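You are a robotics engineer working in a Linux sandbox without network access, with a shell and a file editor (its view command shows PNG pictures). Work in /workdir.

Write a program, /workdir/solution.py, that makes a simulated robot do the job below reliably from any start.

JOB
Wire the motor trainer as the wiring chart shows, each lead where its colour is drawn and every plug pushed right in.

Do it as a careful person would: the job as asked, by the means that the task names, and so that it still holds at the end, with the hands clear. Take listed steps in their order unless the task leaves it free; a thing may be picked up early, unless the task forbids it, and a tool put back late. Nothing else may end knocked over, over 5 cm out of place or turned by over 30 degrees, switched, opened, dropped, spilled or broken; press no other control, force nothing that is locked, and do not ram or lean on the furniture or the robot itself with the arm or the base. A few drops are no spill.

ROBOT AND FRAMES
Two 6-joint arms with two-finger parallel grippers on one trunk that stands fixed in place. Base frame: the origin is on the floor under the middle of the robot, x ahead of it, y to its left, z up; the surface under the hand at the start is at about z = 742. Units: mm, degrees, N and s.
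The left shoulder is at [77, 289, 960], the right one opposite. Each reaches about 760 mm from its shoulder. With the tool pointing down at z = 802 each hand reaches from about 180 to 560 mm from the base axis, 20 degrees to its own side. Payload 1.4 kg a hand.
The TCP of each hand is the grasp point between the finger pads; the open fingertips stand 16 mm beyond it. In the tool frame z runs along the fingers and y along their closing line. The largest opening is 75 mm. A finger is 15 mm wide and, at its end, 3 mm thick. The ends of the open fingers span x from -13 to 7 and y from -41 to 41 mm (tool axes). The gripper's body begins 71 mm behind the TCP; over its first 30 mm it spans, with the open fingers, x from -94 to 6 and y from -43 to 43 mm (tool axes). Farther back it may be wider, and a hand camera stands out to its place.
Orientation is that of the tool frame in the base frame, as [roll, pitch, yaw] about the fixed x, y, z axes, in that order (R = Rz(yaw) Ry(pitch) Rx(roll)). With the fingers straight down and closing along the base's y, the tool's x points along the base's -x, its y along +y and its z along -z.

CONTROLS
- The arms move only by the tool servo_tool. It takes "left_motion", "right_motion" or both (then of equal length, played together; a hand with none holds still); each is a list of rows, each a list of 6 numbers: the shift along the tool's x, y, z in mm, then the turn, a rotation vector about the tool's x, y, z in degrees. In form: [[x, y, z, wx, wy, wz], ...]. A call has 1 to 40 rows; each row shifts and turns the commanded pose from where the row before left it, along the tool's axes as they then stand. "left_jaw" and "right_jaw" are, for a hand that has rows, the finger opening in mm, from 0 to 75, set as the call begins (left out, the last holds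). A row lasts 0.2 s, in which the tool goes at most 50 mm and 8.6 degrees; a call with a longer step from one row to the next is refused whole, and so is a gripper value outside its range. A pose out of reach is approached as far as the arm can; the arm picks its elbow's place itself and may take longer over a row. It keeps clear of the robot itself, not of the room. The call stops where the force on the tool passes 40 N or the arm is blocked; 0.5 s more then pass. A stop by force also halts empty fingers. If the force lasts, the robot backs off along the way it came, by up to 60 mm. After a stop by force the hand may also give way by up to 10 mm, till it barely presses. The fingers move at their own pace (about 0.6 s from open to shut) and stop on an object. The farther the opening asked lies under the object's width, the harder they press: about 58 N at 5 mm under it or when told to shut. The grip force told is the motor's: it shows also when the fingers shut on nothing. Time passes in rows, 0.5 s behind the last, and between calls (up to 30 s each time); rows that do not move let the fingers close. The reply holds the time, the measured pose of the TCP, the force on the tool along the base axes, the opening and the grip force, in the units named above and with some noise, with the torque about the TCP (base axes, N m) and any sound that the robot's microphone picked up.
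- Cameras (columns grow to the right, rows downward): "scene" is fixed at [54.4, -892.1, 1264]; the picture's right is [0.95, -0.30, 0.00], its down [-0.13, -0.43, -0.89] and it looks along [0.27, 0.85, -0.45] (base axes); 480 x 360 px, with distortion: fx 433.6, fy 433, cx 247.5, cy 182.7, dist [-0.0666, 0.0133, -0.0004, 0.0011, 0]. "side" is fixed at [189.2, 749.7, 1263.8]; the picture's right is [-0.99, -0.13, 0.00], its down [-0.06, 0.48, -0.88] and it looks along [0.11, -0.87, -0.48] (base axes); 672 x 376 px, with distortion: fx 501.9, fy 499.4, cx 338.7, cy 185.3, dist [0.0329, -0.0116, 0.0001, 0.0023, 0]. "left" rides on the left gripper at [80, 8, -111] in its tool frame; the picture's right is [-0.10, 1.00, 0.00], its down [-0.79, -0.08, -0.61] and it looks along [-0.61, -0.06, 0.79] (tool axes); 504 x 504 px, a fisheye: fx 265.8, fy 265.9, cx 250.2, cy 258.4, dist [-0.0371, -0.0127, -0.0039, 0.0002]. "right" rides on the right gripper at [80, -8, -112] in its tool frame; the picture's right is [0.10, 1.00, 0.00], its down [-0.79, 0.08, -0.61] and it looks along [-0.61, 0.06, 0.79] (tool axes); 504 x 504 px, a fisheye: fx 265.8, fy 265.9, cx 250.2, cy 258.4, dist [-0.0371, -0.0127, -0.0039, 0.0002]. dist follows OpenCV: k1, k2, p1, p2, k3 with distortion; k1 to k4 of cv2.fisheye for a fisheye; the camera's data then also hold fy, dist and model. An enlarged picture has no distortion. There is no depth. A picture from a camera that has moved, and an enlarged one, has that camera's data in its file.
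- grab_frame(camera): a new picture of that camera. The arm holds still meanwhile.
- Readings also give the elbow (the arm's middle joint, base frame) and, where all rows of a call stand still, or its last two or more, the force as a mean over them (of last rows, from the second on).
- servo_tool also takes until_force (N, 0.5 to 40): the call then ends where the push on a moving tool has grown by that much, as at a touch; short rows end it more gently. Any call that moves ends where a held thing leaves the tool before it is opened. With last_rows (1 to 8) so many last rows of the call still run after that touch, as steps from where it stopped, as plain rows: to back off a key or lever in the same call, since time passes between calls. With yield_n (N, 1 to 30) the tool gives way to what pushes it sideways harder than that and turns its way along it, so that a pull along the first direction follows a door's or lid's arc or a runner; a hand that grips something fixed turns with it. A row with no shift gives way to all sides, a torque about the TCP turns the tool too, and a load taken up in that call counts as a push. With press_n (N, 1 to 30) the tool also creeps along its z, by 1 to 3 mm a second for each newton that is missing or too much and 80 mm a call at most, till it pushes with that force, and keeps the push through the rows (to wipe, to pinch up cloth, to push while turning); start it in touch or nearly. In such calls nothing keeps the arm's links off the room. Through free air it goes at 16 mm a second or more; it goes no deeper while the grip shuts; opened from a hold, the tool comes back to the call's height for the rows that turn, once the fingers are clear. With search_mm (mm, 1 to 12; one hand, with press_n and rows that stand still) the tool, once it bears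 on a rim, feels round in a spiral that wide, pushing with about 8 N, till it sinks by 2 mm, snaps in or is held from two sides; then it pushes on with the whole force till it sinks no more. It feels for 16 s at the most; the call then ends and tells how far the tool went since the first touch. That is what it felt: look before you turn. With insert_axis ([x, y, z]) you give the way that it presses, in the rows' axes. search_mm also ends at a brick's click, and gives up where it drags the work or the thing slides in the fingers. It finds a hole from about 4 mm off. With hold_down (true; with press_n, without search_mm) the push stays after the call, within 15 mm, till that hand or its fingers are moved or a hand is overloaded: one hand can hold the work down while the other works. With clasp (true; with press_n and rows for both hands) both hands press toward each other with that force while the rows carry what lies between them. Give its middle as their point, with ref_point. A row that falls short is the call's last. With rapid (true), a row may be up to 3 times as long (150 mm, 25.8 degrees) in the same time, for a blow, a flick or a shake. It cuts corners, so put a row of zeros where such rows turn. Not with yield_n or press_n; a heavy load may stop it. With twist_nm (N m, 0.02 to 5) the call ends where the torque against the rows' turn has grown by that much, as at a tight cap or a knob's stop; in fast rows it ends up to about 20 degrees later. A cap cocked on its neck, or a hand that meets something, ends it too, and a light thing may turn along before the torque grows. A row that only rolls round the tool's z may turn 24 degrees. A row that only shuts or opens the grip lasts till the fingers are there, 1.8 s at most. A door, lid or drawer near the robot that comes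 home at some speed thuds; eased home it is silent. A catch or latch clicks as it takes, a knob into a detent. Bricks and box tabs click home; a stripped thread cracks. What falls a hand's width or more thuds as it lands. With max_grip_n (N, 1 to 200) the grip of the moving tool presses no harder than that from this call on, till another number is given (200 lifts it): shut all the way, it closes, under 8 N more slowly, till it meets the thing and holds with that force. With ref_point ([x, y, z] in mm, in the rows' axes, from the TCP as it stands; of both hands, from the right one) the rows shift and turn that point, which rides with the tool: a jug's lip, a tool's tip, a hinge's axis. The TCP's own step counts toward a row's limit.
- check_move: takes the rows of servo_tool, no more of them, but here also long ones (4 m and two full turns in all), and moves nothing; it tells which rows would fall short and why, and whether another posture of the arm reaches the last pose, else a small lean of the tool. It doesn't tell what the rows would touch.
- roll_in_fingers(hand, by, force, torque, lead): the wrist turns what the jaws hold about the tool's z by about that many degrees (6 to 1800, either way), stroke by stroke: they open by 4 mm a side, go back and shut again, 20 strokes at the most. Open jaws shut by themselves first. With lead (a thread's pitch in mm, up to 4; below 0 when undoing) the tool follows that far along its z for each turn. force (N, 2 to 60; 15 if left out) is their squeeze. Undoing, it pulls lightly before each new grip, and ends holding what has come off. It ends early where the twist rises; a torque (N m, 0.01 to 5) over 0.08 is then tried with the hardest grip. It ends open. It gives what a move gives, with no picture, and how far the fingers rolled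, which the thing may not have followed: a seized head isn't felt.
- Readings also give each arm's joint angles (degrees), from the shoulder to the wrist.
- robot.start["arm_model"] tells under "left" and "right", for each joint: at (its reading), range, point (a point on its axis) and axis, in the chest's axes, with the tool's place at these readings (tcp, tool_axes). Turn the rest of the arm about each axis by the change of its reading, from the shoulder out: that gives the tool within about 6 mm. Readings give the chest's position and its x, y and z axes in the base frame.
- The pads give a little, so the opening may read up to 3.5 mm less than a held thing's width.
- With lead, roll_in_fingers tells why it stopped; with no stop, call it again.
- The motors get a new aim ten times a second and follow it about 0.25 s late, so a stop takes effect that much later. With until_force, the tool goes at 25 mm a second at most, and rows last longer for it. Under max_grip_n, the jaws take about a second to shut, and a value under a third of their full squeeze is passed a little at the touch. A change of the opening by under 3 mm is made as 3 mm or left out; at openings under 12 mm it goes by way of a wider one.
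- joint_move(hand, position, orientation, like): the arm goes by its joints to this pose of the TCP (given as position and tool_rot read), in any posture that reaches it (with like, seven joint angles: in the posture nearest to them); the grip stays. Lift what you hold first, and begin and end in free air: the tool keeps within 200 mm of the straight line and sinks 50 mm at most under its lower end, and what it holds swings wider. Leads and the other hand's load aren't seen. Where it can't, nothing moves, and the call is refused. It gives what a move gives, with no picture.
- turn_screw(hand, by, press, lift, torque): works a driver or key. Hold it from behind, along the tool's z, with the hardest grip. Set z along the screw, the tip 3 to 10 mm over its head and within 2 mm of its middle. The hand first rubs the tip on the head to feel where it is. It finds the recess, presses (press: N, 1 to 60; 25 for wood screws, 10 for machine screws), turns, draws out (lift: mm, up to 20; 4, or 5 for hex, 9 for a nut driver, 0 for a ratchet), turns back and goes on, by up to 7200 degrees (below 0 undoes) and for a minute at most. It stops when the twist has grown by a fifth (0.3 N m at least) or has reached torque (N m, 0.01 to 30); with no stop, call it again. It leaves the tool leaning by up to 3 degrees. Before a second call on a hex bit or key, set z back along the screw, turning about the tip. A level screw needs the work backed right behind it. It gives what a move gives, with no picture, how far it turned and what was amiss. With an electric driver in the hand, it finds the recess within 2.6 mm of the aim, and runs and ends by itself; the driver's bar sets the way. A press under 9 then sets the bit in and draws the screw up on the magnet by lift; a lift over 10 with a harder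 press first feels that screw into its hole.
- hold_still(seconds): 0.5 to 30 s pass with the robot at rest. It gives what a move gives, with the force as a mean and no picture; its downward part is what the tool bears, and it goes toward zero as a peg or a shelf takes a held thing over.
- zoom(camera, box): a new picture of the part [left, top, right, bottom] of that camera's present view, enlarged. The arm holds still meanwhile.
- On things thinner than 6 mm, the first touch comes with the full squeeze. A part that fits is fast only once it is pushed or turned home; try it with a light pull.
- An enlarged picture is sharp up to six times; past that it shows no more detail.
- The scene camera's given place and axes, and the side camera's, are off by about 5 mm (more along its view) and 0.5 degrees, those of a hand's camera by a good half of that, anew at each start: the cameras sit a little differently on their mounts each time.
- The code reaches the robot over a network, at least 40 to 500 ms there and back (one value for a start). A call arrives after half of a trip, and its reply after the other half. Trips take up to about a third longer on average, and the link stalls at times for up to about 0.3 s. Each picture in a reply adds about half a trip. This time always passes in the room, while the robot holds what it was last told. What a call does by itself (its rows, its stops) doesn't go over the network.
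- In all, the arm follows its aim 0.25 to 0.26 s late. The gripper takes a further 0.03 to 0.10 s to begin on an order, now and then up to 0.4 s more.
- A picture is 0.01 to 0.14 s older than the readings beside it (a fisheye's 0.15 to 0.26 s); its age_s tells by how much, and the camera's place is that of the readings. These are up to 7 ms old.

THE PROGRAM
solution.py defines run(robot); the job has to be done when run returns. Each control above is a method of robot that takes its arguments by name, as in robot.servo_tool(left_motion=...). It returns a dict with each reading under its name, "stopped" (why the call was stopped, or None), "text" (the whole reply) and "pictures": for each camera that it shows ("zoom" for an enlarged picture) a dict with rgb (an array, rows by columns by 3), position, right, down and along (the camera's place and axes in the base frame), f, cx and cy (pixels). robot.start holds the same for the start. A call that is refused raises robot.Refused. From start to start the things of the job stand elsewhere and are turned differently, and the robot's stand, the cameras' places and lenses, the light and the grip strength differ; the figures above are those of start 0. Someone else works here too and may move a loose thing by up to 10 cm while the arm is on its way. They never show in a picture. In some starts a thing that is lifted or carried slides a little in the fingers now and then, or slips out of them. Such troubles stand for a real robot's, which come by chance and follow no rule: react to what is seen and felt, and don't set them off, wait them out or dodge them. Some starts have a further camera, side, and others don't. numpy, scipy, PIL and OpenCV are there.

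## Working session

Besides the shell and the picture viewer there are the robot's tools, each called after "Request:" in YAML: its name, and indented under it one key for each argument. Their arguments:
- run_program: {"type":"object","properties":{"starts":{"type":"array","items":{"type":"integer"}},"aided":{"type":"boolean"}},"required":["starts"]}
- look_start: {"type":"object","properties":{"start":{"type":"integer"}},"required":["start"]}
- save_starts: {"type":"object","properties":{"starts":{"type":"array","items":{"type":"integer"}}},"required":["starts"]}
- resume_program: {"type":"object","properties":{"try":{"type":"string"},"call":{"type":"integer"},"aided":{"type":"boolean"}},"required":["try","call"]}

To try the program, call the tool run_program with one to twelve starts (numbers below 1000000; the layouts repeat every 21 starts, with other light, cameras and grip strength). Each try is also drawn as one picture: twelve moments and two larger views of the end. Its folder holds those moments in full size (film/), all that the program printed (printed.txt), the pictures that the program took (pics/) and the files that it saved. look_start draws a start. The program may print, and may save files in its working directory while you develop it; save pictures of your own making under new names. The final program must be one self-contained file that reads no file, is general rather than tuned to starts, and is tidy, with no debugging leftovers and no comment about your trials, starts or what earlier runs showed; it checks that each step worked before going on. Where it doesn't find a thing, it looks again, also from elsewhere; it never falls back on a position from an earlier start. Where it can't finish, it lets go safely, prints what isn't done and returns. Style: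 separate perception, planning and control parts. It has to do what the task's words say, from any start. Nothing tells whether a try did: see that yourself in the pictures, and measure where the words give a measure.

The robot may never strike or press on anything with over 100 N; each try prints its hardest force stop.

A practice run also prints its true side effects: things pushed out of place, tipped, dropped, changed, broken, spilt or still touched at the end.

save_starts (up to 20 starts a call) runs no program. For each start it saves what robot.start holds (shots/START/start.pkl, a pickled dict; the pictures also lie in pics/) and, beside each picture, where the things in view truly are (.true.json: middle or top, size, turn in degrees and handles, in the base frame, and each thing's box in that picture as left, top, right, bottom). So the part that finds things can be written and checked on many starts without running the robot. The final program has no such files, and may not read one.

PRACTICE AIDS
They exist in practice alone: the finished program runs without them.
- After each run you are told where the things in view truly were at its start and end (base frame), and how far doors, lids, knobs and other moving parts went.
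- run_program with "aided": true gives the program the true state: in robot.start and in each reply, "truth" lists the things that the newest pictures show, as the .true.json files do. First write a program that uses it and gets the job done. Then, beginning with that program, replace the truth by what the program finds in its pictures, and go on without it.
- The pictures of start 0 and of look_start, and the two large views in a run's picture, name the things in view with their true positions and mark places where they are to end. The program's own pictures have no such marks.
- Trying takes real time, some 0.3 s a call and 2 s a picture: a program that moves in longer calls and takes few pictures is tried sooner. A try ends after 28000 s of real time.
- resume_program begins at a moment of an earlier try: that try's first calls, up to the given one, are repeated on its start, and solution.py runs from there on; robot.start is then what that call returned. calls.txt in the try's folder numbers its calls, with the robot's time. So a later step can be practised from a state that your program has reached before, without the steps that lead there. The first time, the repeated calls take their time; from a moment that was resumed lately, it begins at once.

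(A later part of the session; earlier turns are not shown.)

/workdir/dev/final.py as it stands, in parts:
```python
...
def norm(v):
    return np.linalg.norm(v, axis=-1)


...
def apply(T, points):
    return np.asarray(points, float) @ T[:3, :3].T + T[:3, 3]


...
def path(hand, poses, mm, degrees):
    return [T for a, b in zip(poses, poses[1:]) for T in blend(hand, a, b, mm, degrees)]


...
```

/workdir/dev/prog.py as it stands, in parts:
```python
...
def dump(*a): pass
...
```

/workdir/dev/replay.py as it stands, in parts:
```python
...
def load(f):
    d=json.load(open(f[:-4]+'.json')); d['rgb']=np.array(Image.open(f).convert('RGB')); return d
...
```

```bash
cd /workdir; cat src/a_geometry.py; cat dev/harness.py; cat sm lg gs hp
```

```text
"""Wires the motor trainer as its chart shows.

Each plug is pinched near its rear end, swung pin-down in a light grip against a wall of the
trainer, lined up over its socket by the hand's camera and pushed in until it snaps home.

Units are mm, degrees and N. Poses are 4 x 4 matrices. The panel frame lies in the middle of
the trainer's top: x to the right, y away from the robot, z up.
"""
import contextlib
import copy
import functools
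import itertools
from dataclasses import dataclass

import cv2
import numpy as np
from scipy.optimize import least_squares, linear_sum_assignment
from scipy.spatial.transform import Rotation

# ---------------------------------------------------------------------------------------------
# Dimensions of the things
# ---------------------------------------------------------------------------------------------

TABLE_Z = 742.0
PANEL_Z = 792.0
PANEL_HALF = np.array([145.0, 99.0])
SOCKET_NAMES = ["+12 V", "0 V", "controller SPEED", "controller DIR", "V+", "OUT 1",
                "GND", "OUT 2", "driver SPEED", "driver DIR", "M 1", "M 2"]
SOCKETS = np.array([[-119, 34, 0], [-79, 34, 0], [-119, -58, 0], [-79, -58, 0],
                    [-23, 46, 0], [23, 46, 0], [-23, 2, 0], [23, 2, 0],
                    [-23, -58, 0], [23, -58, 0], [79, -58, 0], [119, -58, 0]], float)
SOCKET_RADIUS = 9.0
PRINTED_FRAMES = np.array([[-138.82, -59.16, 1.18, 90.82], [-138.82, -59.16, -91.78, -6.19],
                           [-45.82, 47.82, -90.78, 90.82], [60.19, 137.82, -90.78, 90.82]])

LEAD_LENGTH = 360.0  # between the plugs' middles, at the most
PIN_LENGTH = 16.0
PLUG_RADIUS = 6.0

UP = np.array([0.0, 0.0, 1.0])


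# ---------------------------------------------------------------------------------------------
# Geometry
# ---------------------------------------------------------------------------------------------

def norm(v):
    return np.linalg.norm(v, axis=-1)


def unit(v):
    v = np.asarray(v, float)
    return v / (norm(v)[..., None] + 1e-12)


def sin(angle):
    return np.sin(np.radians(angle))


def cos(angle):
    return np.cos(np.radians(angle))


def atan2(y, x):
    return np.degrees(np.arctan2(y, x))


def wrap(angle):
    return (angle + 180) % 360 - 180


def azimuth(v):
    return atan2(v[1], v[0])


def heading(angle):
    return np.array([cos(angle), sin(angle), 0.0])


def rot_x(angle):
    c, s = cos(angle), sin(angle)
    return np.array([[1, 0, 0], [0, c, -s], [0, s, c]])


def rot_y(angle):
    c, s = cos(angle), sin(angle)
    return np.array([[c, 0, s], [0, 1, 0], [-s, 0, c]])


def rot_z(angle):
    c, s = cos(angle), sin(angle)
    return np.array([[c, -s, 0], [s, c, 0], [0, 0, 1]])


def rot(vector):
    return cv2.Rodrigues(np.radians(np.asarray(vector, float)))[0]


def rot_vector(R):
    return Rotation.from_matrix(R).as_rotvec(degrees=True)


def pose(R, p):
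    T = np.eye(4)
    T[:3, :3], T[:3, 3] = R, p
    return T


def inverse(T):
    return pose(T[:3, :3].T, -T[:3, :3].T @ T[:3, 3])


def apply(T, points):
    return np.asarray(points, float) @ T[:3, :3].T + T[:3, 3]


def shifted(T, shift):
    return pose(T[:3, :3], T[:3, 3] + shift)


def step_pose(step):
    """The pose that a shift and a rotation vector stand for."""
    return pose(rot(step[3:6]), step[:3])


def pose_step(T):
    return np.r_[T[:3, 3], rot_vector(T[:3, :3])]


# ---------------------------------------------------------------------------------------------
# The arms' kinematics
# ---------------------------------------------------------------------------------------------

HANDS = {"left": 1, "right": -1}
UPPER_ARM, FOREARM, WRIST_LINK, ELBOW_OFFSET = 264.0, 252.2, 73.8, 13.77
WRIST_TO_TCP = np.array([44.0, 0.0, 166.4])
JOINT_MIN = np.array([-148.0, -88.0, 25.0, -88.0, 2.0, -118.0])
JOINT_MAX = np.array([173.0, 118.0, 175.0, 88.0, 178.0, 118.0])
JOINT_STIFFNESS = np.array([80.0, 80.0, 80.0, 10.0, 10.0, 10.0])  # N m / rad


def shoulder(hand):
    return np.array([60.0, 300.0 * HANDS[hand], 960.0])


def chain(hand, q):
    """The tool's pose, and a point on and the direction of each joint's axis."""
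    s = HANDS[hand]
    R1 = rot_z(-s * q[0])
    p2 = shoulder(hand) + 20 * R1[:, 0]
    p3 = p2 + UPPER_ARM * (R1 @ rot_y(q[1]))[:, 2]
    p4 = p3 + FOREARM * (R1 @ rot_y(q[1] + q[2] - ELBOW_OFFSET))[:, 2]
    R4 = R1 @ rot_y(q[1] + q[2] + q[3])
    p5 = p4 + WRIST_LINK * R4[:, 2]
    R5 = R4 @ rot_x(-s * (q[4] - 90))
    R6 = R5 @ rot_z(-s * q[5])
    points = np.array([shoulder(hand), p2, p3, p4, p5, p5])
    axes = np.array([-s * UP, R1[:, 1], R1[:, 1], R1[:, 1], -s * R4[:, 0], -s * R5[:, 2]])
    return pose(R6, p5 + R6 @ WRIST_TO_TCP), points, axes


def forward(hand, q):
    return chain(hand, q)[0]


def joints_for(hand, T):
    """Joint angles for a pose of the tool; out of reach, those of the stretched arm."""
    s, R = HANDS[hand], T[:3, :3]
    wrist = T[:3, 3] - R @ WRIST_TO_TCP - shoulder(hand)
    swing = azimuth(wrist)
    M = rot_z(-swing) @ R
    pitch = atan2(M[0, 2], M[2, 2]) % 360
    lean = np.degrees(np.arcsin(np.clip(-M[1, 2], -1, 1)))
    roll = azimuth((rot_y(pitch) @ rot_x(lean)).T @ M[:, 0])
    r = norm(wrist[:2]) - 20 - WRIST_LINK * sin(pitch)
    z = wrist[2] - WRIST_LINK * cos(pitch)
    c = (r * r + z * z - UPPER_ARM ** 2 - FOREARM ** 2) / (2 * UPPER_ARM * FOREARM)
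    elbow = np.degrees(np.arccos(np.clip(c, -1, 1)))
    lift = atan2(r, z) - atan2(FOREARM * sin(elbow), UPPER_ARM + FOREARM * cos(elbow))
    elbow += ELBOW_OFFSET
    return np.array([-s * swing, lift, elbow, pitch - lift - elbow, 90 - s * lean, -s * roll])


def joint_margin(q):
    return min((q - JOINT_MIN).min(), (JOINT_MAX - q).min())


def in_range(hand, T, margin=0.0):
    """A pose as it is, or what becomes of it where the joints' ranges end."""
    q = joints_for(hand, T)
    if joint_margin(q) >= margin:
        return T
    q += max(0.0, JOINT_MIN[2] + margin - q[2]) * np.array([0, -0.5, 1, -0.5, 0, 0])
    return forward(hand, np.clip(q, JOINT_MIN + margin, JOINT_MAX - margin))


def eased(hand, T):
    """A pose at the same place, turned as far as the joints' ranges demand."""
    for _ in range(6):
        T = pose(in_range(hand, T, 8)[:3, :3], T[:3, 3])
    return T


def joint_give(hand, q, point, force, moment=(0, 0, 0)):
    """How far the soft joints have to be commanded ahead to exert a force at a point, and a moment."""
    T, points, axes = chain(hand, q)
    torque = np.cross(axes, apply(T, point) - points) @ force / 1000 + axes @ moment
    return np.degrees(torque / JOINT_STIFFNESS)


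def hand_pose(place, facing, tilt=0.0, roll=0.0, point=(0, 0, 0)):
    """The pose that brings a point of the tool to a place.

    The hand faces the way that its camera looks, and tilt leans the fingers that way.
    """
    R = rot_z(facing) @ rot_y(180 - tilt) @ rot_x(roll)
    return pose(R, place - R @ np.asarray(point, float))


def read_pose(reply, hand):
    R = Rotation.from_euler("xyz", reply[hand + "_tool_rot"], degrees=True).as_matrix()
    return pose(R, reply[hand + "_position"])
import re,sys,pickle,json,os,traceback,time,glob
sys.path.insert(0,'/workdir/dev'); sys.path.insert(0,'/workdir')
import prog
from prog import *
from PIL import Image
np.set_printoptions(precision=1,suppress=True,linewidth=220,legacy='1.25')
class Wrap:
    def __init__(s,rb,n=0): s.rb=rb; s.n=n; s.start=rb.start; s.Refused=rb.Refused; s.last=rb.start; s.truth=None
    def __getattr__(s,k):
        def f(**kw):
            r=getattr(s.rb,k)(**kw); s.n+=1
            if 'clock' in r: s.last=r
            if r.get('truth'): s.truth=r['truth']
            for l in r.get('text','').split('\n'):
                if k not in ('grab_frame','zoom') and l.strip() and not re.match(r'(stop|clock|(left|right)[_ ](position|tool_rot|force|moment|finger|joint|elbow|mean)|chest |head pan|heard)',l): prog.note('TEXT',l[:300])
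            if r.get('heard') and 'snap' not in str(r['heard']): prog.note('HEARD',r['heard'])
            return r
        return f
class Pk(pickle.Pickler):
    def persistent_id(s,o): return 'R' if isinstance(o,Wrap) else None
def go(robot,resume=None,then=None,limit=None,setbacks=7):
    R=Wrap(robot); f=open('log.txt','w'); os.makedirs('fits',exist_ok=True); os.makedirs('ck',exist_ok=True); cnt=[0]; last={}
    def note(*a): print('%4d'%R.n,*[round(float(x),2) if isinstance(x,float) else x for x in a],file=f,flush=True)
    def show(kind,*a):
        if kind!='fit': return
        pics,plug,edges,found=a; p=pics[0]; im=np.clip(p.rgb,0,255).astype(np.uint8).copy(); pts=edges[0][0]
        for u,ok in zip(p.project(apply(plug,pts)),found): cv2.circle(im,tuple(np.int32(u*16)),14,(0,255,255) if ok else (255,0,255),-1,8,4)
        k=last[R.n]=last.get(R.n,-1)+1; Image.fromarray(im).save('fits/%04d_%d.jpg'%(R.n,k),quality=88)
        if k==0:
            q=copy.copy(p); q.rgb=p.rgb.astype(np.uint8); pickle.dump((q,plug),open('fits/%04d.pkl'%R.n,'wb'))
    ctx={}
    def dump(tag,p,*a):
        q=copy.copy(p); q.rgb=p.rgb.astype(np.uint8); c=dict(ctx); cal=c.pop('calibration',None)
        pickle.dump(dict(c,tag=tag,pic=q,a=a,panel=cal and cal.panel,truth=R.truth),open('fits/d%04d_%s.pkl'%(R.n,tag),'wb'))
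    prog.dump=dump; prog.context=lambda **k:ctx.update(k)
    class Done(Exception): pass
    def checkpoint(job,tag,*a):
        note('==',tag,*a,'t=%.0f'%R.last['clock'],dict(job.room.plugged)); Pk(open('ck/%04d.pkl'%R.n,'wb')).dump(job)
        if tag=='plug':
            cnt[0]+=1
            if limit and cnt[0]>limit: raise Done
    def setback(job,e):
        note('SETBACK',e)
        if not isinstance(e,Setback): traceback.print_exc(file=f)
        ctx['n']=ctx.get('n',0)+1
        if ctx['n']>setbacks: raise Done
    prog.setback=setback
    def true_rise(p):
        t=R.truth or []; t=t.get('things',[]) if isinstance(t,dict) else t
        return [('T',x['centre'][2]-803) for x in t if 'plug' in x.get('name','') and 'centre' in x and norm(np.array(x['centre'][:2])-p[:2])<15]
    prog.true_rise=true_rise
    prog.note,prog.show,prog.checkpoint=note,show,checkpoint; t0=time.time()
    try:
        if resume:
            u=pickle.Unpickler(open(resume,'rb')); u.persistent_load=lambda i:R; job=u.load(); R.n=int(os.path.basename(resume)[:4])
            then(job,R) if then else (job.wire(),[job.attempt(h.park) for h in job.hands.values()],note('GIVEUP',job.undone()))
        else: prog.run(R)
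    except Done: pass
    except Exception: traceback.print_exc(file=f); print('ERR')
    note('END real %.0f cpu %.0f'%(time.time()-t0,time.process_time())); f.flush()
#!/usr/bin/env python3
# sm RUN [maxevents]: digest of each start of a run
import sys,glob,re,os
M=int(sys.argv[2]) if len(sys.argv)>2 else 12
for d in sorted(glob.glob('/workdir/runs/%s*'%sys.argv[1]),key=lambda d:int(d.split('start')[1])):
    if not os.path.exists(d+'/log.txt'): continue
    out=[];ev=0;n=0
    for l in open(d+'/log.txt'):
        w=l.split()
        if not w: continue
        s=None
        if w[0].isdigit() and len(w)>1:
            k=w[1]
            if k=='==' and w[2]=='plug': s='|%s@%s'%(w[3][:3],w[0])
            elif k=='SEATED': s='S%s%s%s'%(w[3],'' if w[5]=='True' else '!','' if w[7]!='None' and float(w[7])<1.5 else '(%s)'%w[7])+''.join('[T%s]'%x for x in re.findall(r"'T', (-?[\d.]+)",l) if abs(float(x))>0.5)
            elif k=='holds': s='h%d%s'%(round(float(w[2])),'?' if float(w[-1])<0.8 else '')
            elif k=='TEXT': s='<%s TEXT %s>'%(w[0],l.split('(',1)[-1][:50].strip())
            elif k=='MISSED': s='M'
            elif k in('TURN','TOW','REPIVOT','UNPLUG'): s=k
            elif k=='MOVED': s='MOVED%s'%re.sub(r'\s+',' ',l.split('MOVED')[1].strip())
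            elif k=='STOP': s='<%s stop %s>'%(w[0],re.sub(r'.*?hand\): ','',l.strip())[:22])
            elif k in('SETBACK','HEARD','REVIEW','END','GIVEUP'):
                t=re.sub(r'\s+',' ',l.strip()).replace('the ','')[:42]; s='<%s>'%t.replace('SETBACK ','!! '); ev+=k=='SETBACK'
                if k=='END' and ev>M: out.append('... '+s)
        elif 'Error' in l or l.startswith('prog.'): out.append('<<%s>>'%l.strip()[:100])
        if s and ev<=M: out.append(s)
    print('##',os.path.basename(d),' '.join(out))
#!/bin/bash
# lg RUN [from] [to]
d=/workdir/runs/$1; [ -d $d ] || d=$(ls -d $d* | head -1); grep -vE " (track|fix|chi|grey) " $d/log.txt | awk -v a=${2:-0} -v b=${3:-99999} '($1+0>=a && $1+0<=b) || $1+0==0' | sed 's/array//g; s/  */ /g; s/\[ /[/g' | cut -c1-190
#!/usr/bin/env python3
# gs RUN : every grasp and what came of it
import sys,glob,re,os
for d in sorted(glob.glob('/workdir/runs/%s*'%sys.argv[1]),key=lambda d:int(d.split('start')[1])):
    if not os.path.exists(d+'/log.txt'): continue
    out=None
    def flush():
        if out and len(out)>1 and (len(sys.argv)<3 or re.search(sys.argv[2],' '.join(out))): print(' '.join(out))
    for l in open(d+'/log.txt'):
        l=re.sub(r'\s+',' ',l.replace('array','')).replace('[ ','[').strip(); w=l.split()
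        if len(w)<2 or not w[0].isdigit(): continue
        k=w[1]; N=lambda s:[float(x) for x in re.findall(r'-?\d+\.?\d*',s)]
        if k=='==' and w[2]=='plug': flush(); out=['%s@%s %s%d'%(d.split('start')[1],w[0],w[3][:3],l.count("'%s'"%w[3])+1)]; pl=''
        elif out is None: continue
        elif k in('plugs','fits') and '(' in l: pl=l
        elif k=='grasp':
            n=N(l.split('grasp')[1]); p=N(pl.split('[',1)[1]); P=min([p[i:i+5] for i in range(0,len(p),6)],key=lambda q:abs(q[0]-n[0])+abs(q[1]-n[1]))
            out.append('%s(%d,%d,%d a%d p%d) j%d sw%d c%.1f f%d'%(w[2][0],*P,*n[3:7]))
        elif k=='TURN': out.append('TURN')
        elif k=='PIVOT': out.append('P%d'%float(w[4]))
        elif k=='hover': out.append('hv%.2f'%N(l)[7])
        elif k=='down': out.append('dz%.0f'%N(l)[3])
        elif k=='shut': out.append('gap%.1f'%N(l)[4])
        elif k=='holds': out.append('h%d/%d%s'%(round(float(w[2])),round(float(w[4])),'?' if float(w[-1])<0.8 else ''))
        elif k=='MISSED': out.append('M')
        elif k=='SEATED': out.append('S%s%s(%s)'%(w[3],'' if w[5]=='True' else '!',w[7]))
        elif k=='SETBACK': out.append('!!'+' '.join(w[3:7]))
    flush()
#!/usr/bin/env python3
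# hp COLS SIZE run:call ... : zoom pictures at or before calls
import sys,numpy as np,cv2
from PIL import Image
from pic import files
from mont import mont
ims=[];C={}
for a in sys.argv[3:]:
    r,c=a.split(':'); r=r if '_' in r else r
    F=C.setdefault(r,files(r)); k=max(x for x in F if x<=int(c)); im=Image.open(F[k]).convert('RGB'); s=int(sys.argv[2])
    im=np.array(im.resize((s,s*im.height//im.width),Image.LANCZOS)); cv2.putText(im,a.split('start')[-1],(4,16),0,0.5,(255,0,255),1); ims.append(im)
mont(ims,'/workdir/v/a.png',int(sys.argv[1]))
```

```bash
cd /workdir; cat dev/t51.py | head -40; python3 dev/t51.py 036 | tail -15 | cut -c1-220; ./lg 036_start135 | grep -vE "desc|ends| held|scan|pitches|grey|track|fix|chi| push " | grep -n "blue" | head -30 | cut -c1-150
```

```text
import glob,re,sys
for d in sorted(sum([glob.glob('/workdir/runs/%s*'%r) for r in sys.argv[1:]],[])):
    out=[];T=[];sw=0
    for l in open(d+'/log.txt'):
        w=l.split()
        if len(w)<2: continue
        if w[1]=='line' : T=[]
        if w[1]=='holds': sw=float(w[2])
        if w[1]=='tip':
            v=[float(x) for x in re.findall(r'-?\d+\.\d*',l)]; T.append((v[5],w[-1]))
        if w[1]=='SEATED':
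            k=next((i for i,t in enumerate(T) if 'snap' in t[1]),None)
            out.append('%s:%s'%(w[3],'%d%s'%(T[k][0],"'"*max(0,k-2)) if k is not None else 'NO%d'%max(t[0] for t in T))); T=[]
    print(d[14:17],d[23:],' '.join(out))
036 126 0:14 4:15'' 1:14 6:14 2:15 8:15 9:15'' 3:19'''' 10:15 5:18''' 11:17''' 7:19'''
036 127 0:16' 0:17' 4:17' 1:11 1:17 6:17 2:22''' 8:11 9:17' 3:19 10:9 5:10 11:9 7:16''
036 130 0:15' 4:15 1:15' 6:18''' 2:14 8:15'' 9:13 3:13 10:19''' 5:16 11:20''' 7:20'''' 11:NO27 6:NO24
036 131 0:18''' 4:19''' 1:17' 6:10 2:15 8:16' 9:16 9:14 9:15 3:20''' 10:16 5:13 11:17''' 7:14 1:NO24 4:NO24 4:NO25
036 133 0:7 4:15' 1:16 6:19''' 2:16' 8:19''' 9:15 3:16 10:15'' 5:14 11:14 7:15'
036 134 0:20''' 4:9 1:20''' 6:14 2:16' 8:14 9:17' 9:15'' 3:NO31 3:NO25 10:12'' 5:14 11:15 7:16'
036 135 0:16' 4:19''' 1:14 6:7 2:18''' 8:16' 9:14 3:16' 10:16' 5:NO27 5:NO26 5:NO25 11:17 7:13 5:NO26 5:NO26 5:NO25 5:NO28 5:NO29 0:NO24 4:NO21 8:NO26 3:NO26 5:NO31 5:NO28
036 136 0:13 4:14'' 1:22'''' 1:NO29 1:NO29 6:14' 2:13 8:15 9:14 3:15 10:17'' 5:15'' 11:17' 7:15 1:NO28 3:NO27 1:NO28 1:NO27 1:NO28 1:NO28 1:NO20 3:NO32 1:NO29
036 137 0:18'' 4:NO17 0:16'' 4:18 1:16 1:NO24 6:18 2:15 8:16 9:18''' 3:15'' 10:19''' 5:14 11:16' 7:16''
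036 138 0:15' 4:15'' 1:15 6:15 2:14 8:17''' 9:12 9:16 3:21'''' 10:17 10:16 5:16 11:21 7:16 11:NO31 0:NO26 4:NO29 1:NO29 2:NO28 8:NO28 11:NO31 0:NO28 1:NO30 3:NO26 11:NO32 11:NO32 8:NO27 8:NO26
036 139 0:17' 4:8 1:18''' 6:15 2:16 8:17''' 9:15' 3:16'' 3:NO32 3:NO31 10:17''' 10:17''' 5:15' 11:13 7:15
036 144 0:16 4:15
165: 406 == plug blue t=756 {0: 'red', 4: 'red', 1: 'black', 6: 'black', 2: 'yellow', 8: 'yellow', 9: 'green', 3: 'green'}
166: 411 fits blue [(([516., -336., 749.]), 89, 1, 0.96), (([558., -338., 749.]), 88, 2, 0.89)]
171: 421 == picked blue t=783 {0: 'red', 4: 'red', 1: 'black', 6: 'black', 2: 'yellow', 8: 'yellow', 9: 'green', 3: 'green'}
175: 433 == present blue 10 t=804 {0: 'red', 4: 'red', 1: 'black', 6: 'black', 2: 'yellow', 8: 'yellow', 9: 'green', 3: 'green'}
182: 450 rise 10 blue -1.07 0.77 0.99
183: 450 SEATED blue 10 snap True rise -1.07 True [('T', 0.0)]
184: 450 == plug blue t=829 {0: 'red', 4: 'red', 1: 'black', 6: 'black', 2: 'yellow', 8: 'yellow', 9: 'green', 3: 'green', 10: 'blue'}
185: 454 fits blue [(([536., -298., 757.]), -18, 18, 0.9)]
190: 464 == picked blue t=850 {0: 'red', 4: 'red', 1: 'black', 6: 'black', 2: 'yellow', 8: 'yellow', 9: 'green', 3: 'green', 10: 'blue'}
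194: 478 == present blue 5 t=877 {0: 'red', 4: 'red', 1: 'black', 6: 'black', 2: 'yellow', 8: 'yellow', 9: 'green', 3: 'green', 10: 'blue'}
208: 500 rise 5 blue 3.97 0.92 1.0
209: 500 SEATED blue 5 snap False rise 3.97 True [('T', 3.0)]
220: 519 rise 5 blue 3.02 0.69 1.0
221: 519 SEATED blue 5 snap False rise 3.02 True [('T', 3.0)]
231: 538 rise 5 blue 2.24 0.54 0.45
232: 538 SEATED blue 5 snap False rise 2.24 False [('T', 4.0)]
233: 538 == plug orange t=1004 {0: 'red', 4: 'red', 1: 'black', 6: 'black', 2: 'yellow', 8: 'yellow', 9: 'green', 3: 'green', 10: 'blue', 5: 'blue'}
239: 553 == picked orange t=1028 {0: 'red', 4: 'red', 1: 'black', 6: 'black', 2: 'yellow', 8: 'yellow', 9: 'green', 3: 'green', 10: 'blue', 5: 'blue'}
243: 565 == present orange 11 t=1050 {0: 'red', 4: 'red', 1: 'black', 6: 'black', 2: 'yellow', 8: 'yellow', 9: 'green', 3: 'green', 10: 'blue', 5: 'bl
263: 625 == plug orange t=1118 {0: 'red', 4: 'red', 1: 'black', 6: 'black', 2: 'yellow', 8: 'yellow', 9: 'green', 3: 'green', 10: 'blue', 5: 'blue', 1
269: 639 == picked orange t=1140 {0: 'red', 4: 'red', 1: 'black', 6: 'black', 2: 'yellow', 8: 'yellow', 9: 'green', 3: 'green', 10: 'blue', 5: 'blue',
273: 650 == plug orange t=1162 {0: 'red', 4: 'red', 1: 'black', 6: 'black', 2: 'yellow', 8: 'yellow', 9: 'green', 3: 'green', 10: 'blue', 5: 'blue', 1
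280: 664 == picked orange t=1184 {0: 'red', 4: 'red', 1: 'black', 6: 'black', 2: 'yellow', 8: 'yellow', 9: 'green', 3: 'green', 10: 'blue', 5: 'blue',
284: 677 == present orange 7 t=1207 {0: 'red', 4: 'red', 1: 'black', 6: 'black', 2: 'yellow', 8: 'yellow', 9: 'green', 3: 'green', 10: 'blue', 5: 'blu
292: 693 == review t=1229 {0: 'red', 4: 'red', 1: 'black', 6: 'black', 2: 'yellow', 8: 'yellow', 9: 'green', 3: 'green', 10: 'blue', 5: 'blue', 11: 'o
293: 697 rise 5 blue 3.1 0.77 0.88
296: 700 rise 10 blue -0.2 0.84 1.0
305: 715 rise 5 blue 5.54 0.68 1.0
306: 718 rise 5 blue 2.97 0.64 0.99
319: 738 rise 5 blue 2.55 0.85 0.99
```

```bash
cd /workdir; ./lg 036_start135 478 540 | grep -vE "desc|ends| held|scan|pitches|grey|track|fix|chi| push " | cut -c1-140; ./lg 036_start134 | grep -vE "desc|ends| held|scan|pitches|grey|track|fix|chi| push " | awk '/present green 3/{f=1} f{print; n++} n>45{exit}' | cut -c1-150
```

```text
 478 holds 13.1 for 15.88 facing 21.62 [-1.9 -0.1 -7.4] sure 0.94
 478 == present blue 5 t=877 {0: 'red', 4: 'red', 1: 'black', 6: 'black', 2: 'yellow', 8: 'yellow', 9: 'green', 3: 'green', 10: 'blue'}
 480 line 0 [0.6 1.2 0.2 -0.1 -0.1 -0.1]
 486 tip [-1.6 0.4 -4. ] [-7. -2.3 3.2] [-0. 3. -2. 2. 0. 0.] None
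 487 tip [-1.7 0.3 -10.4] [-0.1 0.5 11.2] [0. 5. -0. 2. -0. 0.] None
 487 lean [0. 0. -1.]
 488 tip [-2.5 0.3 -12.6] [1.2 0.1 17. ] [0. 7. 1. 2. -0. 0.] None
 489 tip [-2.6 1. -13.3] [1.7 -0.2 17. ] [0. 7. 2. 2. 0. -0.] None
 490 tip [-2.6 1.1 -13.7] [-1.7 0. 16.6] [0. 7. 2. 2. 1. 0.] None
 491 tip [-3. 1.1 -16.1] [0.4 -0.4 19.2] [0. 8. 1. 2. 0. 0.] None
 492 tip [-3.5 1.4 -17.3] [-0.4 0.5 21.3] [0. 9. 2. 3. -0. -0.] None
 493 tip [-4.7 -0.4 -19.9] [1.1 0. 25.2] [0. 10. 3. 2. -0. 0.] None
 494 tip [-7.7 0.2 -25.9] [-2.5 -1.6 27.2] [-0. 11. 2. 3. -1. 0.] None
 495 STOP right stopped in row 1 (right hand): the arm was blocked; the commanded pose is now the measured one [-0.1 0.4 4.1]
 495 tip [-1.2 0.5 -12.4] [-0.1 0.4 4.1] [0. 0. 0. 0. 0. 0.] None
 500 rise 5 blue 3.97 0.92 1.0
 500 SEATED blue 5 snap False rise 3.97 True [('T', 3.0)]
 507 lean [0. 0. -1.]
 508 tip [-2.8 0.4 -20.4] [-2.1 0. 17.3] [0. 5. 3. 4. 0. 0.] None
 509 tip [-2.4 -0.1 -20.3] [0.1 0.5 19.5] [0. 6. 4. 4. -0. -0.] None
 510 tip [-2.8 0.9 -20.2] [0.9 0.7 18.5] [0. 6. 3. 4. -0. -0.] None
 511 tip [-5.2 1.3 -22.9] [-0.2 0.1 21.7] [0. 7. 4. 5. -0. -0.] None
 512 tip [-6.4 0.4 -24.1] [-0.5 0.5 24.2] [0. 7. 5. 5. 0. -0.] None
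 513 tip [-7.3 0.2 -25.7] [-0.2 -0.7 26.1] [0. 8. 5. 6. -0. -0.] None
 514 STOP right stopped in row 7 (right hand): the arm was blocked; the commanded pose is now the measured one [0.7 0.5 4.4]
 514 tip [-0.9 2.2 -16.4] [0.7 0.5 4.4] [0. 0. 0. 0. 0. 0.] None
 518 MOVED [-5.3 2.9 0.7] 18
 519 rise 5 blue 3.02 0.69 1.0
 519 SEATED blue 5 snap False rise 3.02 True [('T', 3.0)]
 526 lean [0. 0. -1.]
 527 tip [-3.9 -0.3 -19.7] [-2.4 -2.5 18.6] [0. 5. 3. 4. -0. 0.] None
 528 tip [-3.2 -1.4 -20.7] [-1.6 -0.4 19.1] [-0. 6. 3. 4. -1. 0.] None
 529 tip [-2.8 0.2 -21.6] [-0.1 -0.2 19.6] [0. 5. 3. 4. -0. -0.] None
 530 tip [-4.2 -2.2 -24.3] [-2.2 -0.7 19.6] [0. 6. 3. 5. -1. 0.] None
 531 tip [-6.6 -2.5 -26.8] [-0.1 0.7 23. ] [0. 7. 4. 5. -1. 0.] None
 532 tip [-8.1 -1.5 -28.9] [0.1 -1.5 25.3] [-0. 8. 5. 6. -1. -0.] None
 533 STOP right stopped in row 8 (right hand): the arm was blocked; the commanded pose is now the measured one [-1. -0.3 4.1]
 533 tip [-1. -0.1 -21.2] [-1. -0.3 4.1] [0. 0. 0. 0. 0. 0.] None
 538 rise 5 blue 2.24 0.54 0.45
 538 SEATED blue 5 snap False rise 2.24 False [('T', 4.0)]
 538 == plug orange t=1004 {0: 'red', 4: 'red', 1: 'black', 6: 'black', 2: 'yellow', 8: 'yellow', 9: 'green', 3: 'green', 10: 'blue', 5: 'bl
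 417 == present green 3 t=760 {0: 'red', 4: 'red', 1: 'black', 6: 'black', 2: 'yellow', 8: 'yellow', 9: 'green'}
 419 line 0 [0.6 0.9 0.1 0. -0.1 0.1]
 425 tip [0.7 -0.8 -6.4] [-0.1 -1.3 3.9] [0. 1. 1. -1. -0. -0.] None
 426 tip [0.5 -1.2 -11.4] [-0.5 -1.5 11.4] [0. 2. 2. -1. -0. 0.] None
 426 lean [0. 0. -1.]
 427 tip [0.9 -2. -13. ] [-0.2 -1.4 17.1] [0. 4. 3. -1. -1. 0.] None
 428 tip [1.3 -2.6 -13.4] [-0.8 -0.2 17.1] [0. 4. 3. -1. -1. 0.] None
 429 tip [1.4 -2.4 -13.8] [-1.2 -0.6 17.9] [0. 4. 3. -1. -1. 0.] None
 430 tip [1.4 -2.7 -14.2] [-1.4 -1.1 18.6] [-0. 5. 4. -1. -2. -0.] None
 431 tip [-0.1 -3.9 -15.2] [-0.4 -0.8 23.4] [0. 5. 4. -2. -2. 0.] None
 432 tip [-0.9 -5. -16.2] [-0.7 -0.3 26. ] [0. 6. 4. -1. -2. 0.] None
 433 tip [-2.7 -6.5 -20. ] [0.2 -2.4 25.9] [0. 7. 5. -1. -2. 0.] None
 434 tip [-2.3 -7.4 -20.1] [-0.8 -2.2 31. ] [0. 8. 6. -2. -2. 0.] None
 439 rise 3 green 2.98 0.8 0.94
 439 SEATED green 3 snap False rise 2.98 True [('T', 2.0)]
 447 lean [0. 0. -1.]
 448 tip [-2. 0.5 -14.6] [-0.4 0.5 14.6] [-0. 4. 2. -0. 1. -0.] None
 449 tip [-1.8 1.1 -15.9] [-0.2 1. 17.7] [-0. 4. 3. -1. 0. -0.] None
 450 tip [-1.6 1.4 -15.7] [-0.8 0.7 16.4] [-0. 4. 3. -1. 0. -0.] None
 451 tip [-1.7 1.4 -16.3] [-0.8 0.1 20.6] [-0. 5. 3. -1. 0. -0.] None
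 452 tip [-1.5 1.2 -16.9] [-0.8 0.7 22.4] [-0. 5. 4. -1. 0. -0.] None
 453 TEXT left hand out of reach, approached as far as the arm can: row 4 (row 4: the arm would meet the robot's body; short by 5.0 mm and 2.0 degrees
 453 STOP left None [2. -2.2 25.8]
 453 tip [-6.6 5.1 -19.2] [2. -2.2 25.8] [0. 0. 0. 0. 0. 0.] None
 458 rise 3 green 7.58 0.11 0.16
 458 SEATED green 3 snap False rise None False [('T', 3.0)]
 458 SETBACK the plug didn't stay in its socket
 458 == plug green t=845 {0: 'red', 4: 'red', 1: 'black', 6: 'black', 2: 'yellow', 8: 'yellow', 9: 'green'}
 461 fits green []
 463 fits green []
 465 fits green []
 467 fits green []
 469 fits green []
 471 fits green []
 473 fits green []
 476 fits green []
 478 fits green []
 480 fits green []
 482 fits green []
 484 fits green []
 484 SETBACK no loose green plug is in sight
 489 rise 3 green 3.4 0.73 0.99
 491 REVIEW {3: [(3.4048190169538586, True)]}
 495 == plug blue t=933 {0: 'red', 4: 'red', 1: 'black', 6: 'black', 2: 'yellow', 8: 'yellow', 9: 'green', 3: 'green'}
 500 fits blue [(([329., -303., 751.]), 89, 16, 0.79), (([371., -303., 750.]), 92, -2, 0.9)]
 500 grasp right [371.1 -302.7 749.9] jaw 30.87 swing -50.15 cost 1.57 facing 84.99
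```

```bash
cd /workdir; cat > dev/t60.py <<'E'
import glob,re,sys
for r in sys.argv[1:]:
  for d in sorted(glob.glob('/workdir/runs/%s*'%r)):
    T=[]
    for l in open(d+'/log.txt'):
        w=l.split()
        if len(w)<2: continue
        if w[1]=='line' : T=[]
        if w[1]=='tip':
            v=[float(x) for x in re.findall(r'-?\d+\.\d*',l)]; T.append('%.0f:%.0f%s'%(v[5],-v[2],'*' if 'snap' in w[-1] else ''))
        if w[1]=='SEATED':
            print(d[-3:],w[0],w[3],' '.join(T),re.findall(r"'T', (-?[\d.]+)",l)); T=[]
E
python3 dev/t60.py 036_start135 036_start138 036_start136 | cut -c1-130
```

```text
135 69 0 6:6 10:12 17:15 16:19* ['0.0']
135 117 4 4:5 11:12 17:14 16:15 16:16 20:20* ['0.0']
135 172 1 2:7 9:15 14:22* ['0.0']
135 218 6 2:9 7:16* 16:19 ['0.0']
135 269 2 4:5 11:12 17:14 17:15 18:15 18:19* ['0.0']
135 318 8 3:6 11:13 17:15 17:19* ['0.0']
135 362 9 4:6 11:13 14:18* ['0.0']
135 406 3 4:5 11:11 16:14 17:17* ['0.0']
135 450 10 4:6 10:12 16:14 16:18* ['0.0']
135 500 5 3:4 11:10 17:13 17:13 17:14 19:16 21:17 25:20 27:26 4:12 ['3.0']
135 519 5 17:20 20:20 18:20 22:23 24:24 26:26 4:16 ['3.0']
135 538 5 19:20 19:21 20:22 20:24 23:27 25:29 4:21 ['4.0']
135 625 11 6:8 14:12 18:18* []
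135 693 7 4:5 9:12 14:19* []
135 738 5 16:18 16:19 17:19 20:20 22:21 24:24 26:29 6:16 ['4.0']
135 757 5 18:19 19:18 19:19 22:20 24:23 26:28 5:15 ['4.0']
135 804 5 18:20 18:20 19:21 22:22 26:25 24:29 6:17 ['4.0']
135 856 5 19:16 20:17 20:18 23:20 24:21 27:23 28:28 3:17 ['3.0']
135 876 5 20:15 20:16 21:17 23:18 26:20 28:24 30:26 3:15 ['3.0']
135 936 0 16:18 16:18 17:18 20:20 22:21 24:24 6:17 ['0.0']
135 953 4 19:16 19:16 18:17 21:18 2:13 ['0.0']
135 972 8 16:17 18:17 18:17 21:19 23:21 27:22 5:16 ['0.0']
135 991 3 20:16 19:16 20:16 22:19 25:20 27:25 4:16 ['0.0']
135 1012 5 19:17 20:18 21:18 23:19 25:21 26:24 32:28 3:16 ['3.0']
135 1032 5 18:20 19:20 19:20 22:22 23:24 27:25 29:30 4:18 ['3.0']
138 75 0 5:5 10:11 17:13 16:18* ['0.0']
138 125 4 4:4 11:12 17:13 17:14 16:18* ['0.0']
138 168 1 5:4 10:11 15:17* ['0.0']
138 211 6 4:7 10:12 16:16* ['0.0']
138 254 2 4:6 12:11 14:17* ['0.0']
138 299 8 4:4 11:10 18:12 18:12 19:13 18:17* ['0.0']
138 380 9 3:6 10:12 13:18* ['0.0']
138 423 9 4:5 11:12 16:17* ['0.0']
138 476 3 5:5 12:11 19:13 17:13 17:14 18:17 22:19* ['0.0']
138 520 10 7:4 14:10 18:15* ['0.0']
138 599 10 7:5 12:11 16:15* ['0.0']
138 661 5 4:7 12:12 16:17* ['0.0']
138 705 11 6:8 18:11 22:16* []
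138 750 7 4:8 13:14 16:19* []
138 809 11 19:15 20:15 21:16 22:16 25:18 25:18 28:20 32:20 []
138 872 0 16:18 16:18 18:18 19:18 22:19 23:20 26:24 27:25 ['0.0']
138 892 4 14:17 15:18 15:18 18:18 21:19 22:20 27:22 29:26 ['0.0']
138 912 1 15:17 14:17 16:17 17:17 21:18 22:19 26:21 29:24 ['0.0']
138 932 2 15:14 16:14 15:14 19:14 21:15 22:16 25:19 28:20 ['0.0']
138 952 8 15:15 16:16 15:16 19:16 20:17 24:17 27:19 29:22 []
138 975 11 17:17 19:17 19:17 22:18 23:18 26:21 28:22 31:22 []
138 996 0 15:15 16:15 16:15 18:16 21:17 24:20 24:24 28:24 ['0.0']
138 1016 1 16:14 15:14 15:14 18:15 21:17 24:18 26:22 30:24 ['0.0']
138 1036 3 12:16 13:16 13:17 16:17 19:18 22:18 26:20 26:23 ['0.0']
138 1057 11 21:14 21:14 21:15 24:15 26:17 26:18 29:19 32:20 []
138 1138 11 18:16 19:16 20:17 21:17 23:18 26:20 30:22 33:22 []
138 1159 8 13:15 15:15 14:15 17:16 21:17 23:18 24:21 27:23 ['0.0']
138 1203 8 14:16 14:16 14:16 17:17 20:17 23:19 24:21 26:24 ['0.0']
136 68 0 4:7 8:15 14:18* ['0.0']
136 124 4 5:6 9:12 16:15 17:15 14:19* ['0.0']
136 171 1 4:6 11:13 16:17 17:17 16:17 19:17 22:18* ['3.0']
136 191 1 15:16 16:16 17:16 20:17 22:18 23:18 27:21 29:24 ['3.0']
136 211 1 15:17 15:17 16:17 18:18 21:19 25:20 27:22 30:26 ['3.0']
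136 254 6 5:5 10:12 16:14 15:18* ['0.0']
136 311 2 4:5 10:12 14:16* ['0.0']
136 382 8 5:6 12:11 15:16* ['0.0']
136 425 9 5:6 10:12 15:18* ['0.0']
136 468 3 2:8 10:15 16:18* ['0.0']
136 513 10 5:4 12:10 20:12 20:12 17:16* ['0.0']
136 571 5 4:5 12:11 17:13 18:14 16:18* ['0.0']
136 625 11 6:5 12:10 18:12 17:16* []
136 669 7 4:5 11:12 16:17* []
136 711 1 16:17 16:17 16:17 18:18 21:18 23:19 26:23 29:24 ['3.0']
136 731 3 14:17 14:18 16:18 19:18 21:18 23:19 26:22 28:23 ['0.0']
136 751 1 16:16 17:16 15:16 19:16 22:17 24:19 26:21 28:24 ['3.0']
136 794 1 16:17 16:17 18:17 18:18 21:18 22:19 26:21 27:25 ['3.0']
136 814 1 15:17 16:18 15:17 17:18 20:19 22:20 26:21 28:25 ['3.0']
136 865 1 15:17 16:17 16:17 18:18 20:18 24:20 25:22 29:24 ['3.0']
136 883 1 16:17 16:17 16:17 17:18 20:18 3:15 ['3.0']
136 925 3 19:16 19:16 20:16 22:17 24:18 27:20 28:21 32:22 ['0.0']
136 945 1 16:20 16:20 16:20 19:20 20:21 24:22 26:24 29:27 ['0.0']
```

```bash
cd /workdir; ./hp 3 400 036_start135:500 036_start135:519 036_start136:171 036_start136:191 036_start134:439 036_start136:711
```

```text
(no output)
```

View /workdir/v/a.png

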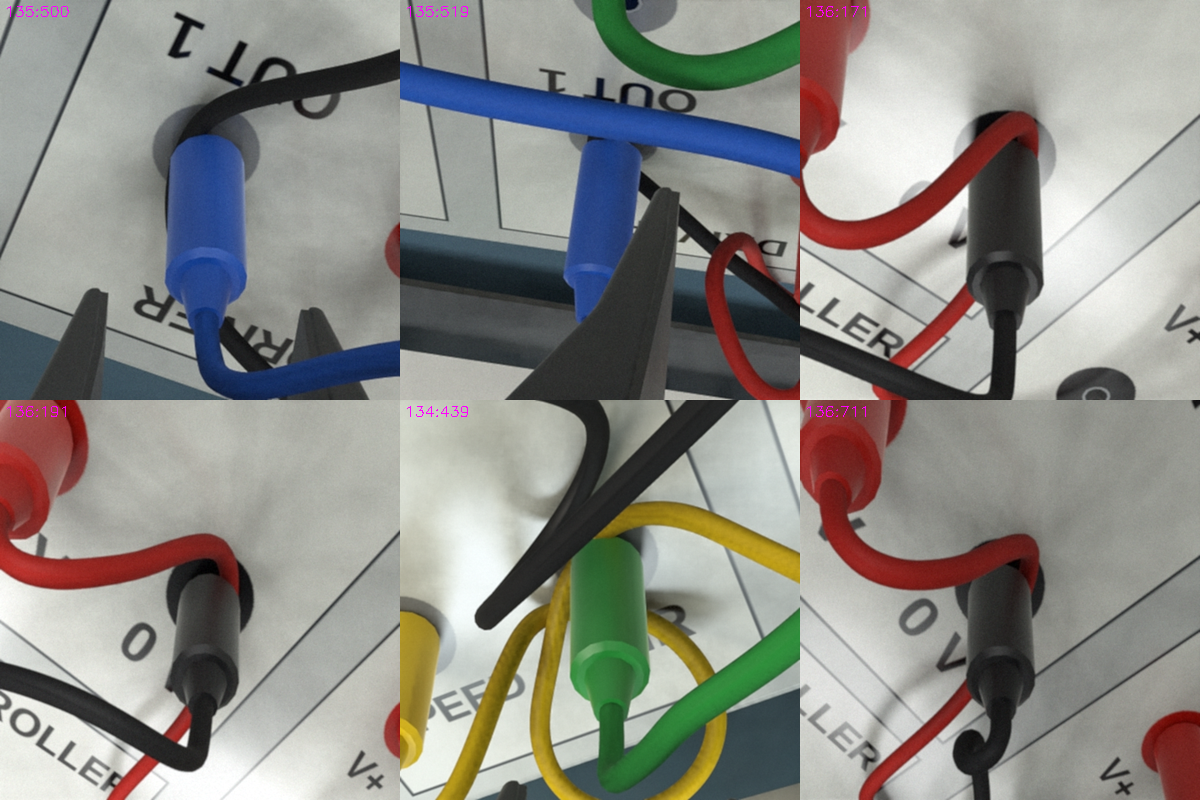

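```bash
cd /workdir; cat > dev/t61.py <<'E'
import sys,glob,pickle,os
sys.path.insert(0,'/workdir/dev'); import prog; from prog import *
prog.note=prog.show=lambda *a:None
out=[]
for f in sorted(sum([glob.glob('/workdir/runs/%s*/fits/d*_rise.pkl'%r) for r in sys.argv[1:]],[])):
    d=pickle.load(open(f,'rb')); p=d['pic']; s,c=d['a']; t=d['truth']
    if not t or d['panel'] is None: continue
    t=t.get('things',[]) if isinstance(t,dict) else t
    P=apply(d['panel'],SOCKETS[s])
    T=[x['centre'][2]-803 for x in t if 'plug' in x.get('name','') and 'centre' in x and norm(np.array(x['centre'][:2])-P[:2])<15]
    if len(T)!=1: continue
    out.append((f,s,c,T[0]))
pickle.dump(out,open('dev/rises.pkl','wb')); print(len(out),np.unique([o[3] for o in out],return_counts=True))
E
python3 dev/t61.py 02 03; for r in 130 138 135 136; do grep -E "MOVED" runs/036_start$r/log.txt | sed 's/  */ /g' | tr '\n' ';' | cut -c1-600; echo; done; grep -n "MOVED" -B8 -A6 src/b_panel.py | head -60
```

```text
631 (array([0., 1., 2., 3., 4., 6.]), array([581,   2,   4,  28,  13,   3]))
 698 MOVED [ 26.1 -13.9 11.1] 2;

 874 MOVED [-8. -4.5 2.9] 27; 954 MOVED [ 33. 13.7 -13.7] 14;

 518 MOVED [-5.3 2.9 0.7] 18; 653 MOVED [ 4. -1.9 -1.4] 6; 737 MOVED [-5.5 3.9 0.7] 11; 740 MOVED [-3.1 -4.8 -0.9] 1; 763 MOVED [ 8.4 -2.2 -0.2] 0; 803 MOVED [-5.9 4.3 0.7] 13; 806 MOVED [-29.9 -20.7 -15.2] 3;


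292-
293-        note("  fix", hand, miss(self.state), np.sqrt(np.diag(noise)))  #dev
294-        doubt, state, covariance = corrected(self.covariance)
295-        note("     chi", doubt, state[-3:])  #dev
296-        if doubt > 40:
297-            if_moved = corrected(self.covariance + np.diag(np.r_[np.zeros(len(state) - 3), self.PANEL_SHIFT] ** 2))
298-            if if_moved[0] < doubt / 4:
299-                doubt, state, covariance = if_moved
300:                note("MOVED", state[-3:] - self.state[-3:], round(doubt))  #dev
301-        if doubt < 150:
302-            self.state, self.covariance = state, covariance
303-        return doubt < 150
```

```bash
cd /workdir; f(){ grep -vE " (track|grey) " runs/036_start$1/log.txt | awk -v a=$2 -v b=$3 '($1+0>=a && $1+0<=b)' | sed 's/array//g; s/  */ /g; s/\[ /[/g' | grep -vE "desc|chi" | cut -c1-130; echo; }; f 130 668 699 | tail -32; f 138 946 955;  f 135 795 807
```

```text
 671 tip [0.7 -0.6 0.3] [-2.2 -0.3 6.9] [0. 2. 1. -1. 0. 0.] None
 672 MISSED [1.6 1.3 0.7]
 676 line 2.4 [0.2 0.7 -0.2 -0.1 -0. 0. ]
 682 tip [0.6 -0.1 0.6] [-1.9 -1. 6. ] [-0. 2. 0. -1. 0. -0.] None
 683 MISSED [-1.3 -1. 0.6]
 687 line -2.4 [0.3 0.7 -0.3 -0.1 0. -0. ]
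 693 tip [0.5 -0.3 0.5] [-2.1 0. 6.4] [-0. 2. 1. -1. 0. 0.] None
 694 MISSED [2.5 1.7 0.6]
 698 fix right [-19.7 -27.1 8.6 -4. -0. -10.3] [0.7 0.7 0.7 0.2 0.2 0.2]
 698 MOVED [26.1 -13.9 11.1] 2
 699 held -20 -12.75 [0.9 -0.2 -16.1] 0.64 [0.6 0.1]
 699 held -4 -5.62 [-1.6 -0.3 -0.9] 0.62 [0.3 0.2]
 699 held 12 19.98 [3.5 -0.2 -0.3] 0.85 [0.8 0.6]
 699 held 28 19.96 [3.5 -0.2 -0.3] 0.85 [0.8 0.6]
 699 held 44 20.1 [3.6 -0.2 -0.4] 0.83 [0.8 0.6]
 699 held 60 38.25 [8.4 -0.6 -0.1] 0.71 [0.2 0.1]
 699 holds 19.96 for 21.23 facing 26.86 [3.5 -0.2 -0.3] sure 0.85
 699 == present orange 7 t=1099 {0: 'red', 4: 'red', 1: 'black', 6: 'black', 2: 'yellow', 8: 'yellow', 9: 'green', 3: 'green', 10:

 946 tip [-2.5 3.3 -18.6] [0. 0.5 26.6] [-0. 7. 5. 0. -1. -0.] None
 947 tip [-3.3 5.5 -22.5] [-0.7 -0.9 28.6] [-0. 7. 5. 1. -0. -0.] None
 952 rise 8 yellow 0.24 0.11 0.0
 952 SEATED yellow 8 snap False rise None False []
 952 SETBACK the plug didn't stay in its socket
 954 fix left [52.1 11.6 -24.4 6.1 -0.1 12.3] [0.7 0.7 0.7 0.2 0.2 0.2]
 954 MOVED [33. 13.7 -13.7] 14
 954 SETBACK the arm is held back

 795 tip [-3.5 0.4 -21. ] [1.4 0.7 19.2] [-0. 6. 3. 4. 0. -0.] None
 796 tip [-5.1 -0.1 -22.5] [-0.5 -0.6 21.8] [-0. 7. 3. 5. -0. -0.] None
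 797 tip [-6.6 -0.5 -24.7] [0.9 0.5 25.5] [-0. 8. 4. 6. 0. -0.] None
 798 tip [-8.5 -1.6 -28.6] [-0.6 -0.6 24.3] [-0. 9. 4. 7. -0. 0.] None
 799 STOP right stopped in row 7 (right hand): the arm was blocked; the commanded pose is now the measured one [0.1 0.9 5.5]
 799 tip [-0.2 0.8 -16.8] [0.1 0.9 5.5] [0. 0. 0. 0. 0. 0.] None
 803 fix right [2.7 5.9 -2.2 -0.7 0.4 -0.5] [0.7 0.7 0.7 0.2 0.2 0.2]
 803 MOVED [-5.9 4.3 0.7] 13
 804 rise 5 blue 3.31 0.83 0.99
 804 SEATED blue 5 snap False rise 3.31 True [('T', 4.0)]
 806 fix right [45.5 -5.6 -15.1 4.7 0.2 14.4] [0.7 0.7 0.7 0.2 0.2 0.2]
 806 MOVED [-29.9 -20.7 -15.2] 3
 806 SETBACK the arm is held back
 806 == review t=1428 {0: 'red', 4: 'red', 1: 'black', 6: 'black', 2: 'yellow', 8: 'yellow', 9: 'green', 3: 'green', 10: 'blue', 1
```

```bash
cd /workdir; ./hp 3 420 036_start130:694 036_start138:951 036_start135:803 036_start130:698 036_start138:954 036_start135:806; sed -n '695,699p' runs/036_start130/calls.txt | cut -c1-200; sed -n '950,956p' runs/036_start138/calls.txt | cut -c1-200
```

```text
695 1090.8 s zoom
696 1092.4 s servo_tool
697 1098.8 s servo_tool
698 1098.9 s grab_frame
699 1099.5 s zoom
950 1606.3 s servo_tool
951 1606.4 s grab_frame
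952 1606.9 s zoom
953 1612.2 s servo_tool
954 1612.2 s grab_frame
955 1619.6 s servo_tool
956 1626.0 s servo_tool
```

View /workdir/v/a.png

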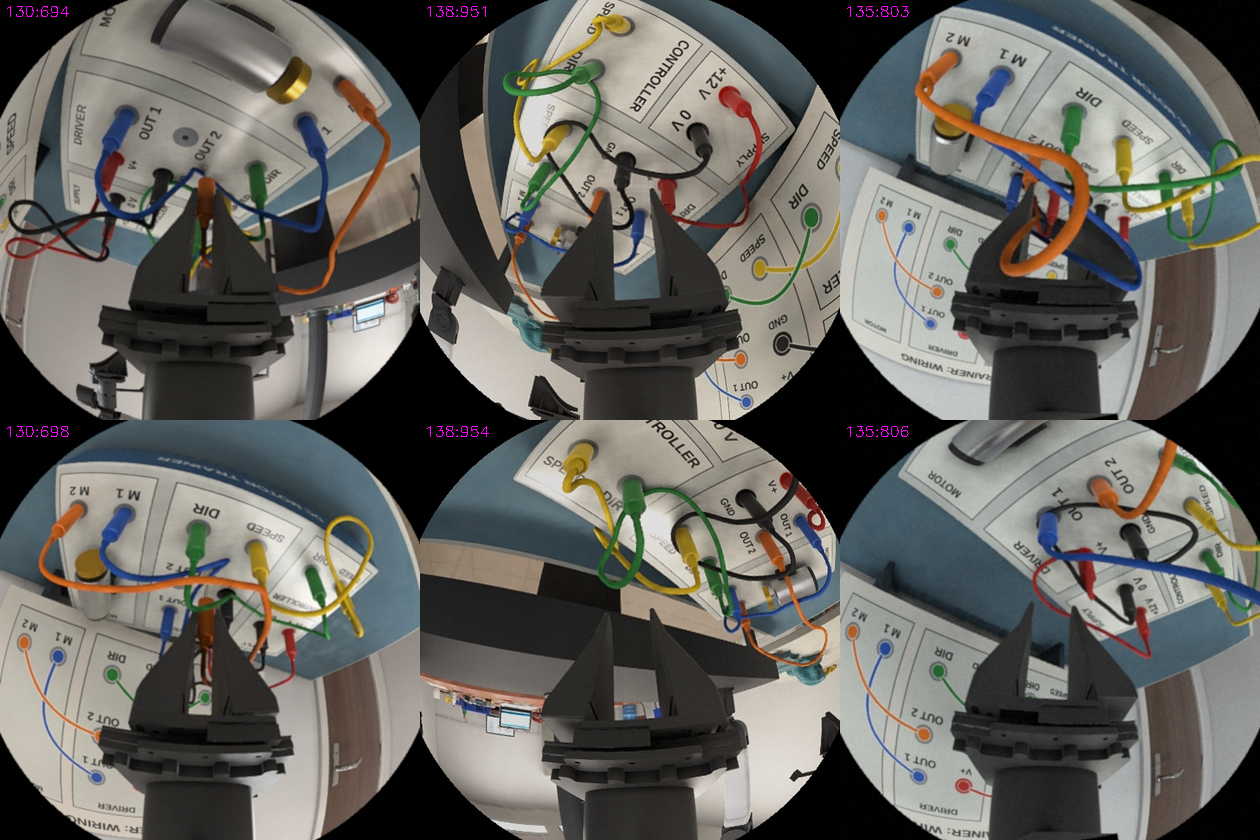

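```bash
cd /workdir; grep -E "present (black 1|red 4)" runs/036_start136/log.txt runs/036_start137/log.txt | cut -c1-70; ./hp 3 420 036_start135:478 036_start136:154 036_start134:417 036_start135:480 036_start136:156 036_start134:419
```

```text
runs/036_start136/log.txt:  95 == present red 4 t=182 {0: 'red'}
runs/036_start136/log.txt: 151 == present black 1 t=272 {0: 'red', 4: 
runs/036_start137/log.txt: 100 == present red 4 t=196 {0: 'red'}
runs/036_start137/log.txt: 241 == present red 4 t=511 {0: 'red'}
runs/036_start137/log.txt: 294 == present black 1 t=598 {0: 'red', 4: 
```

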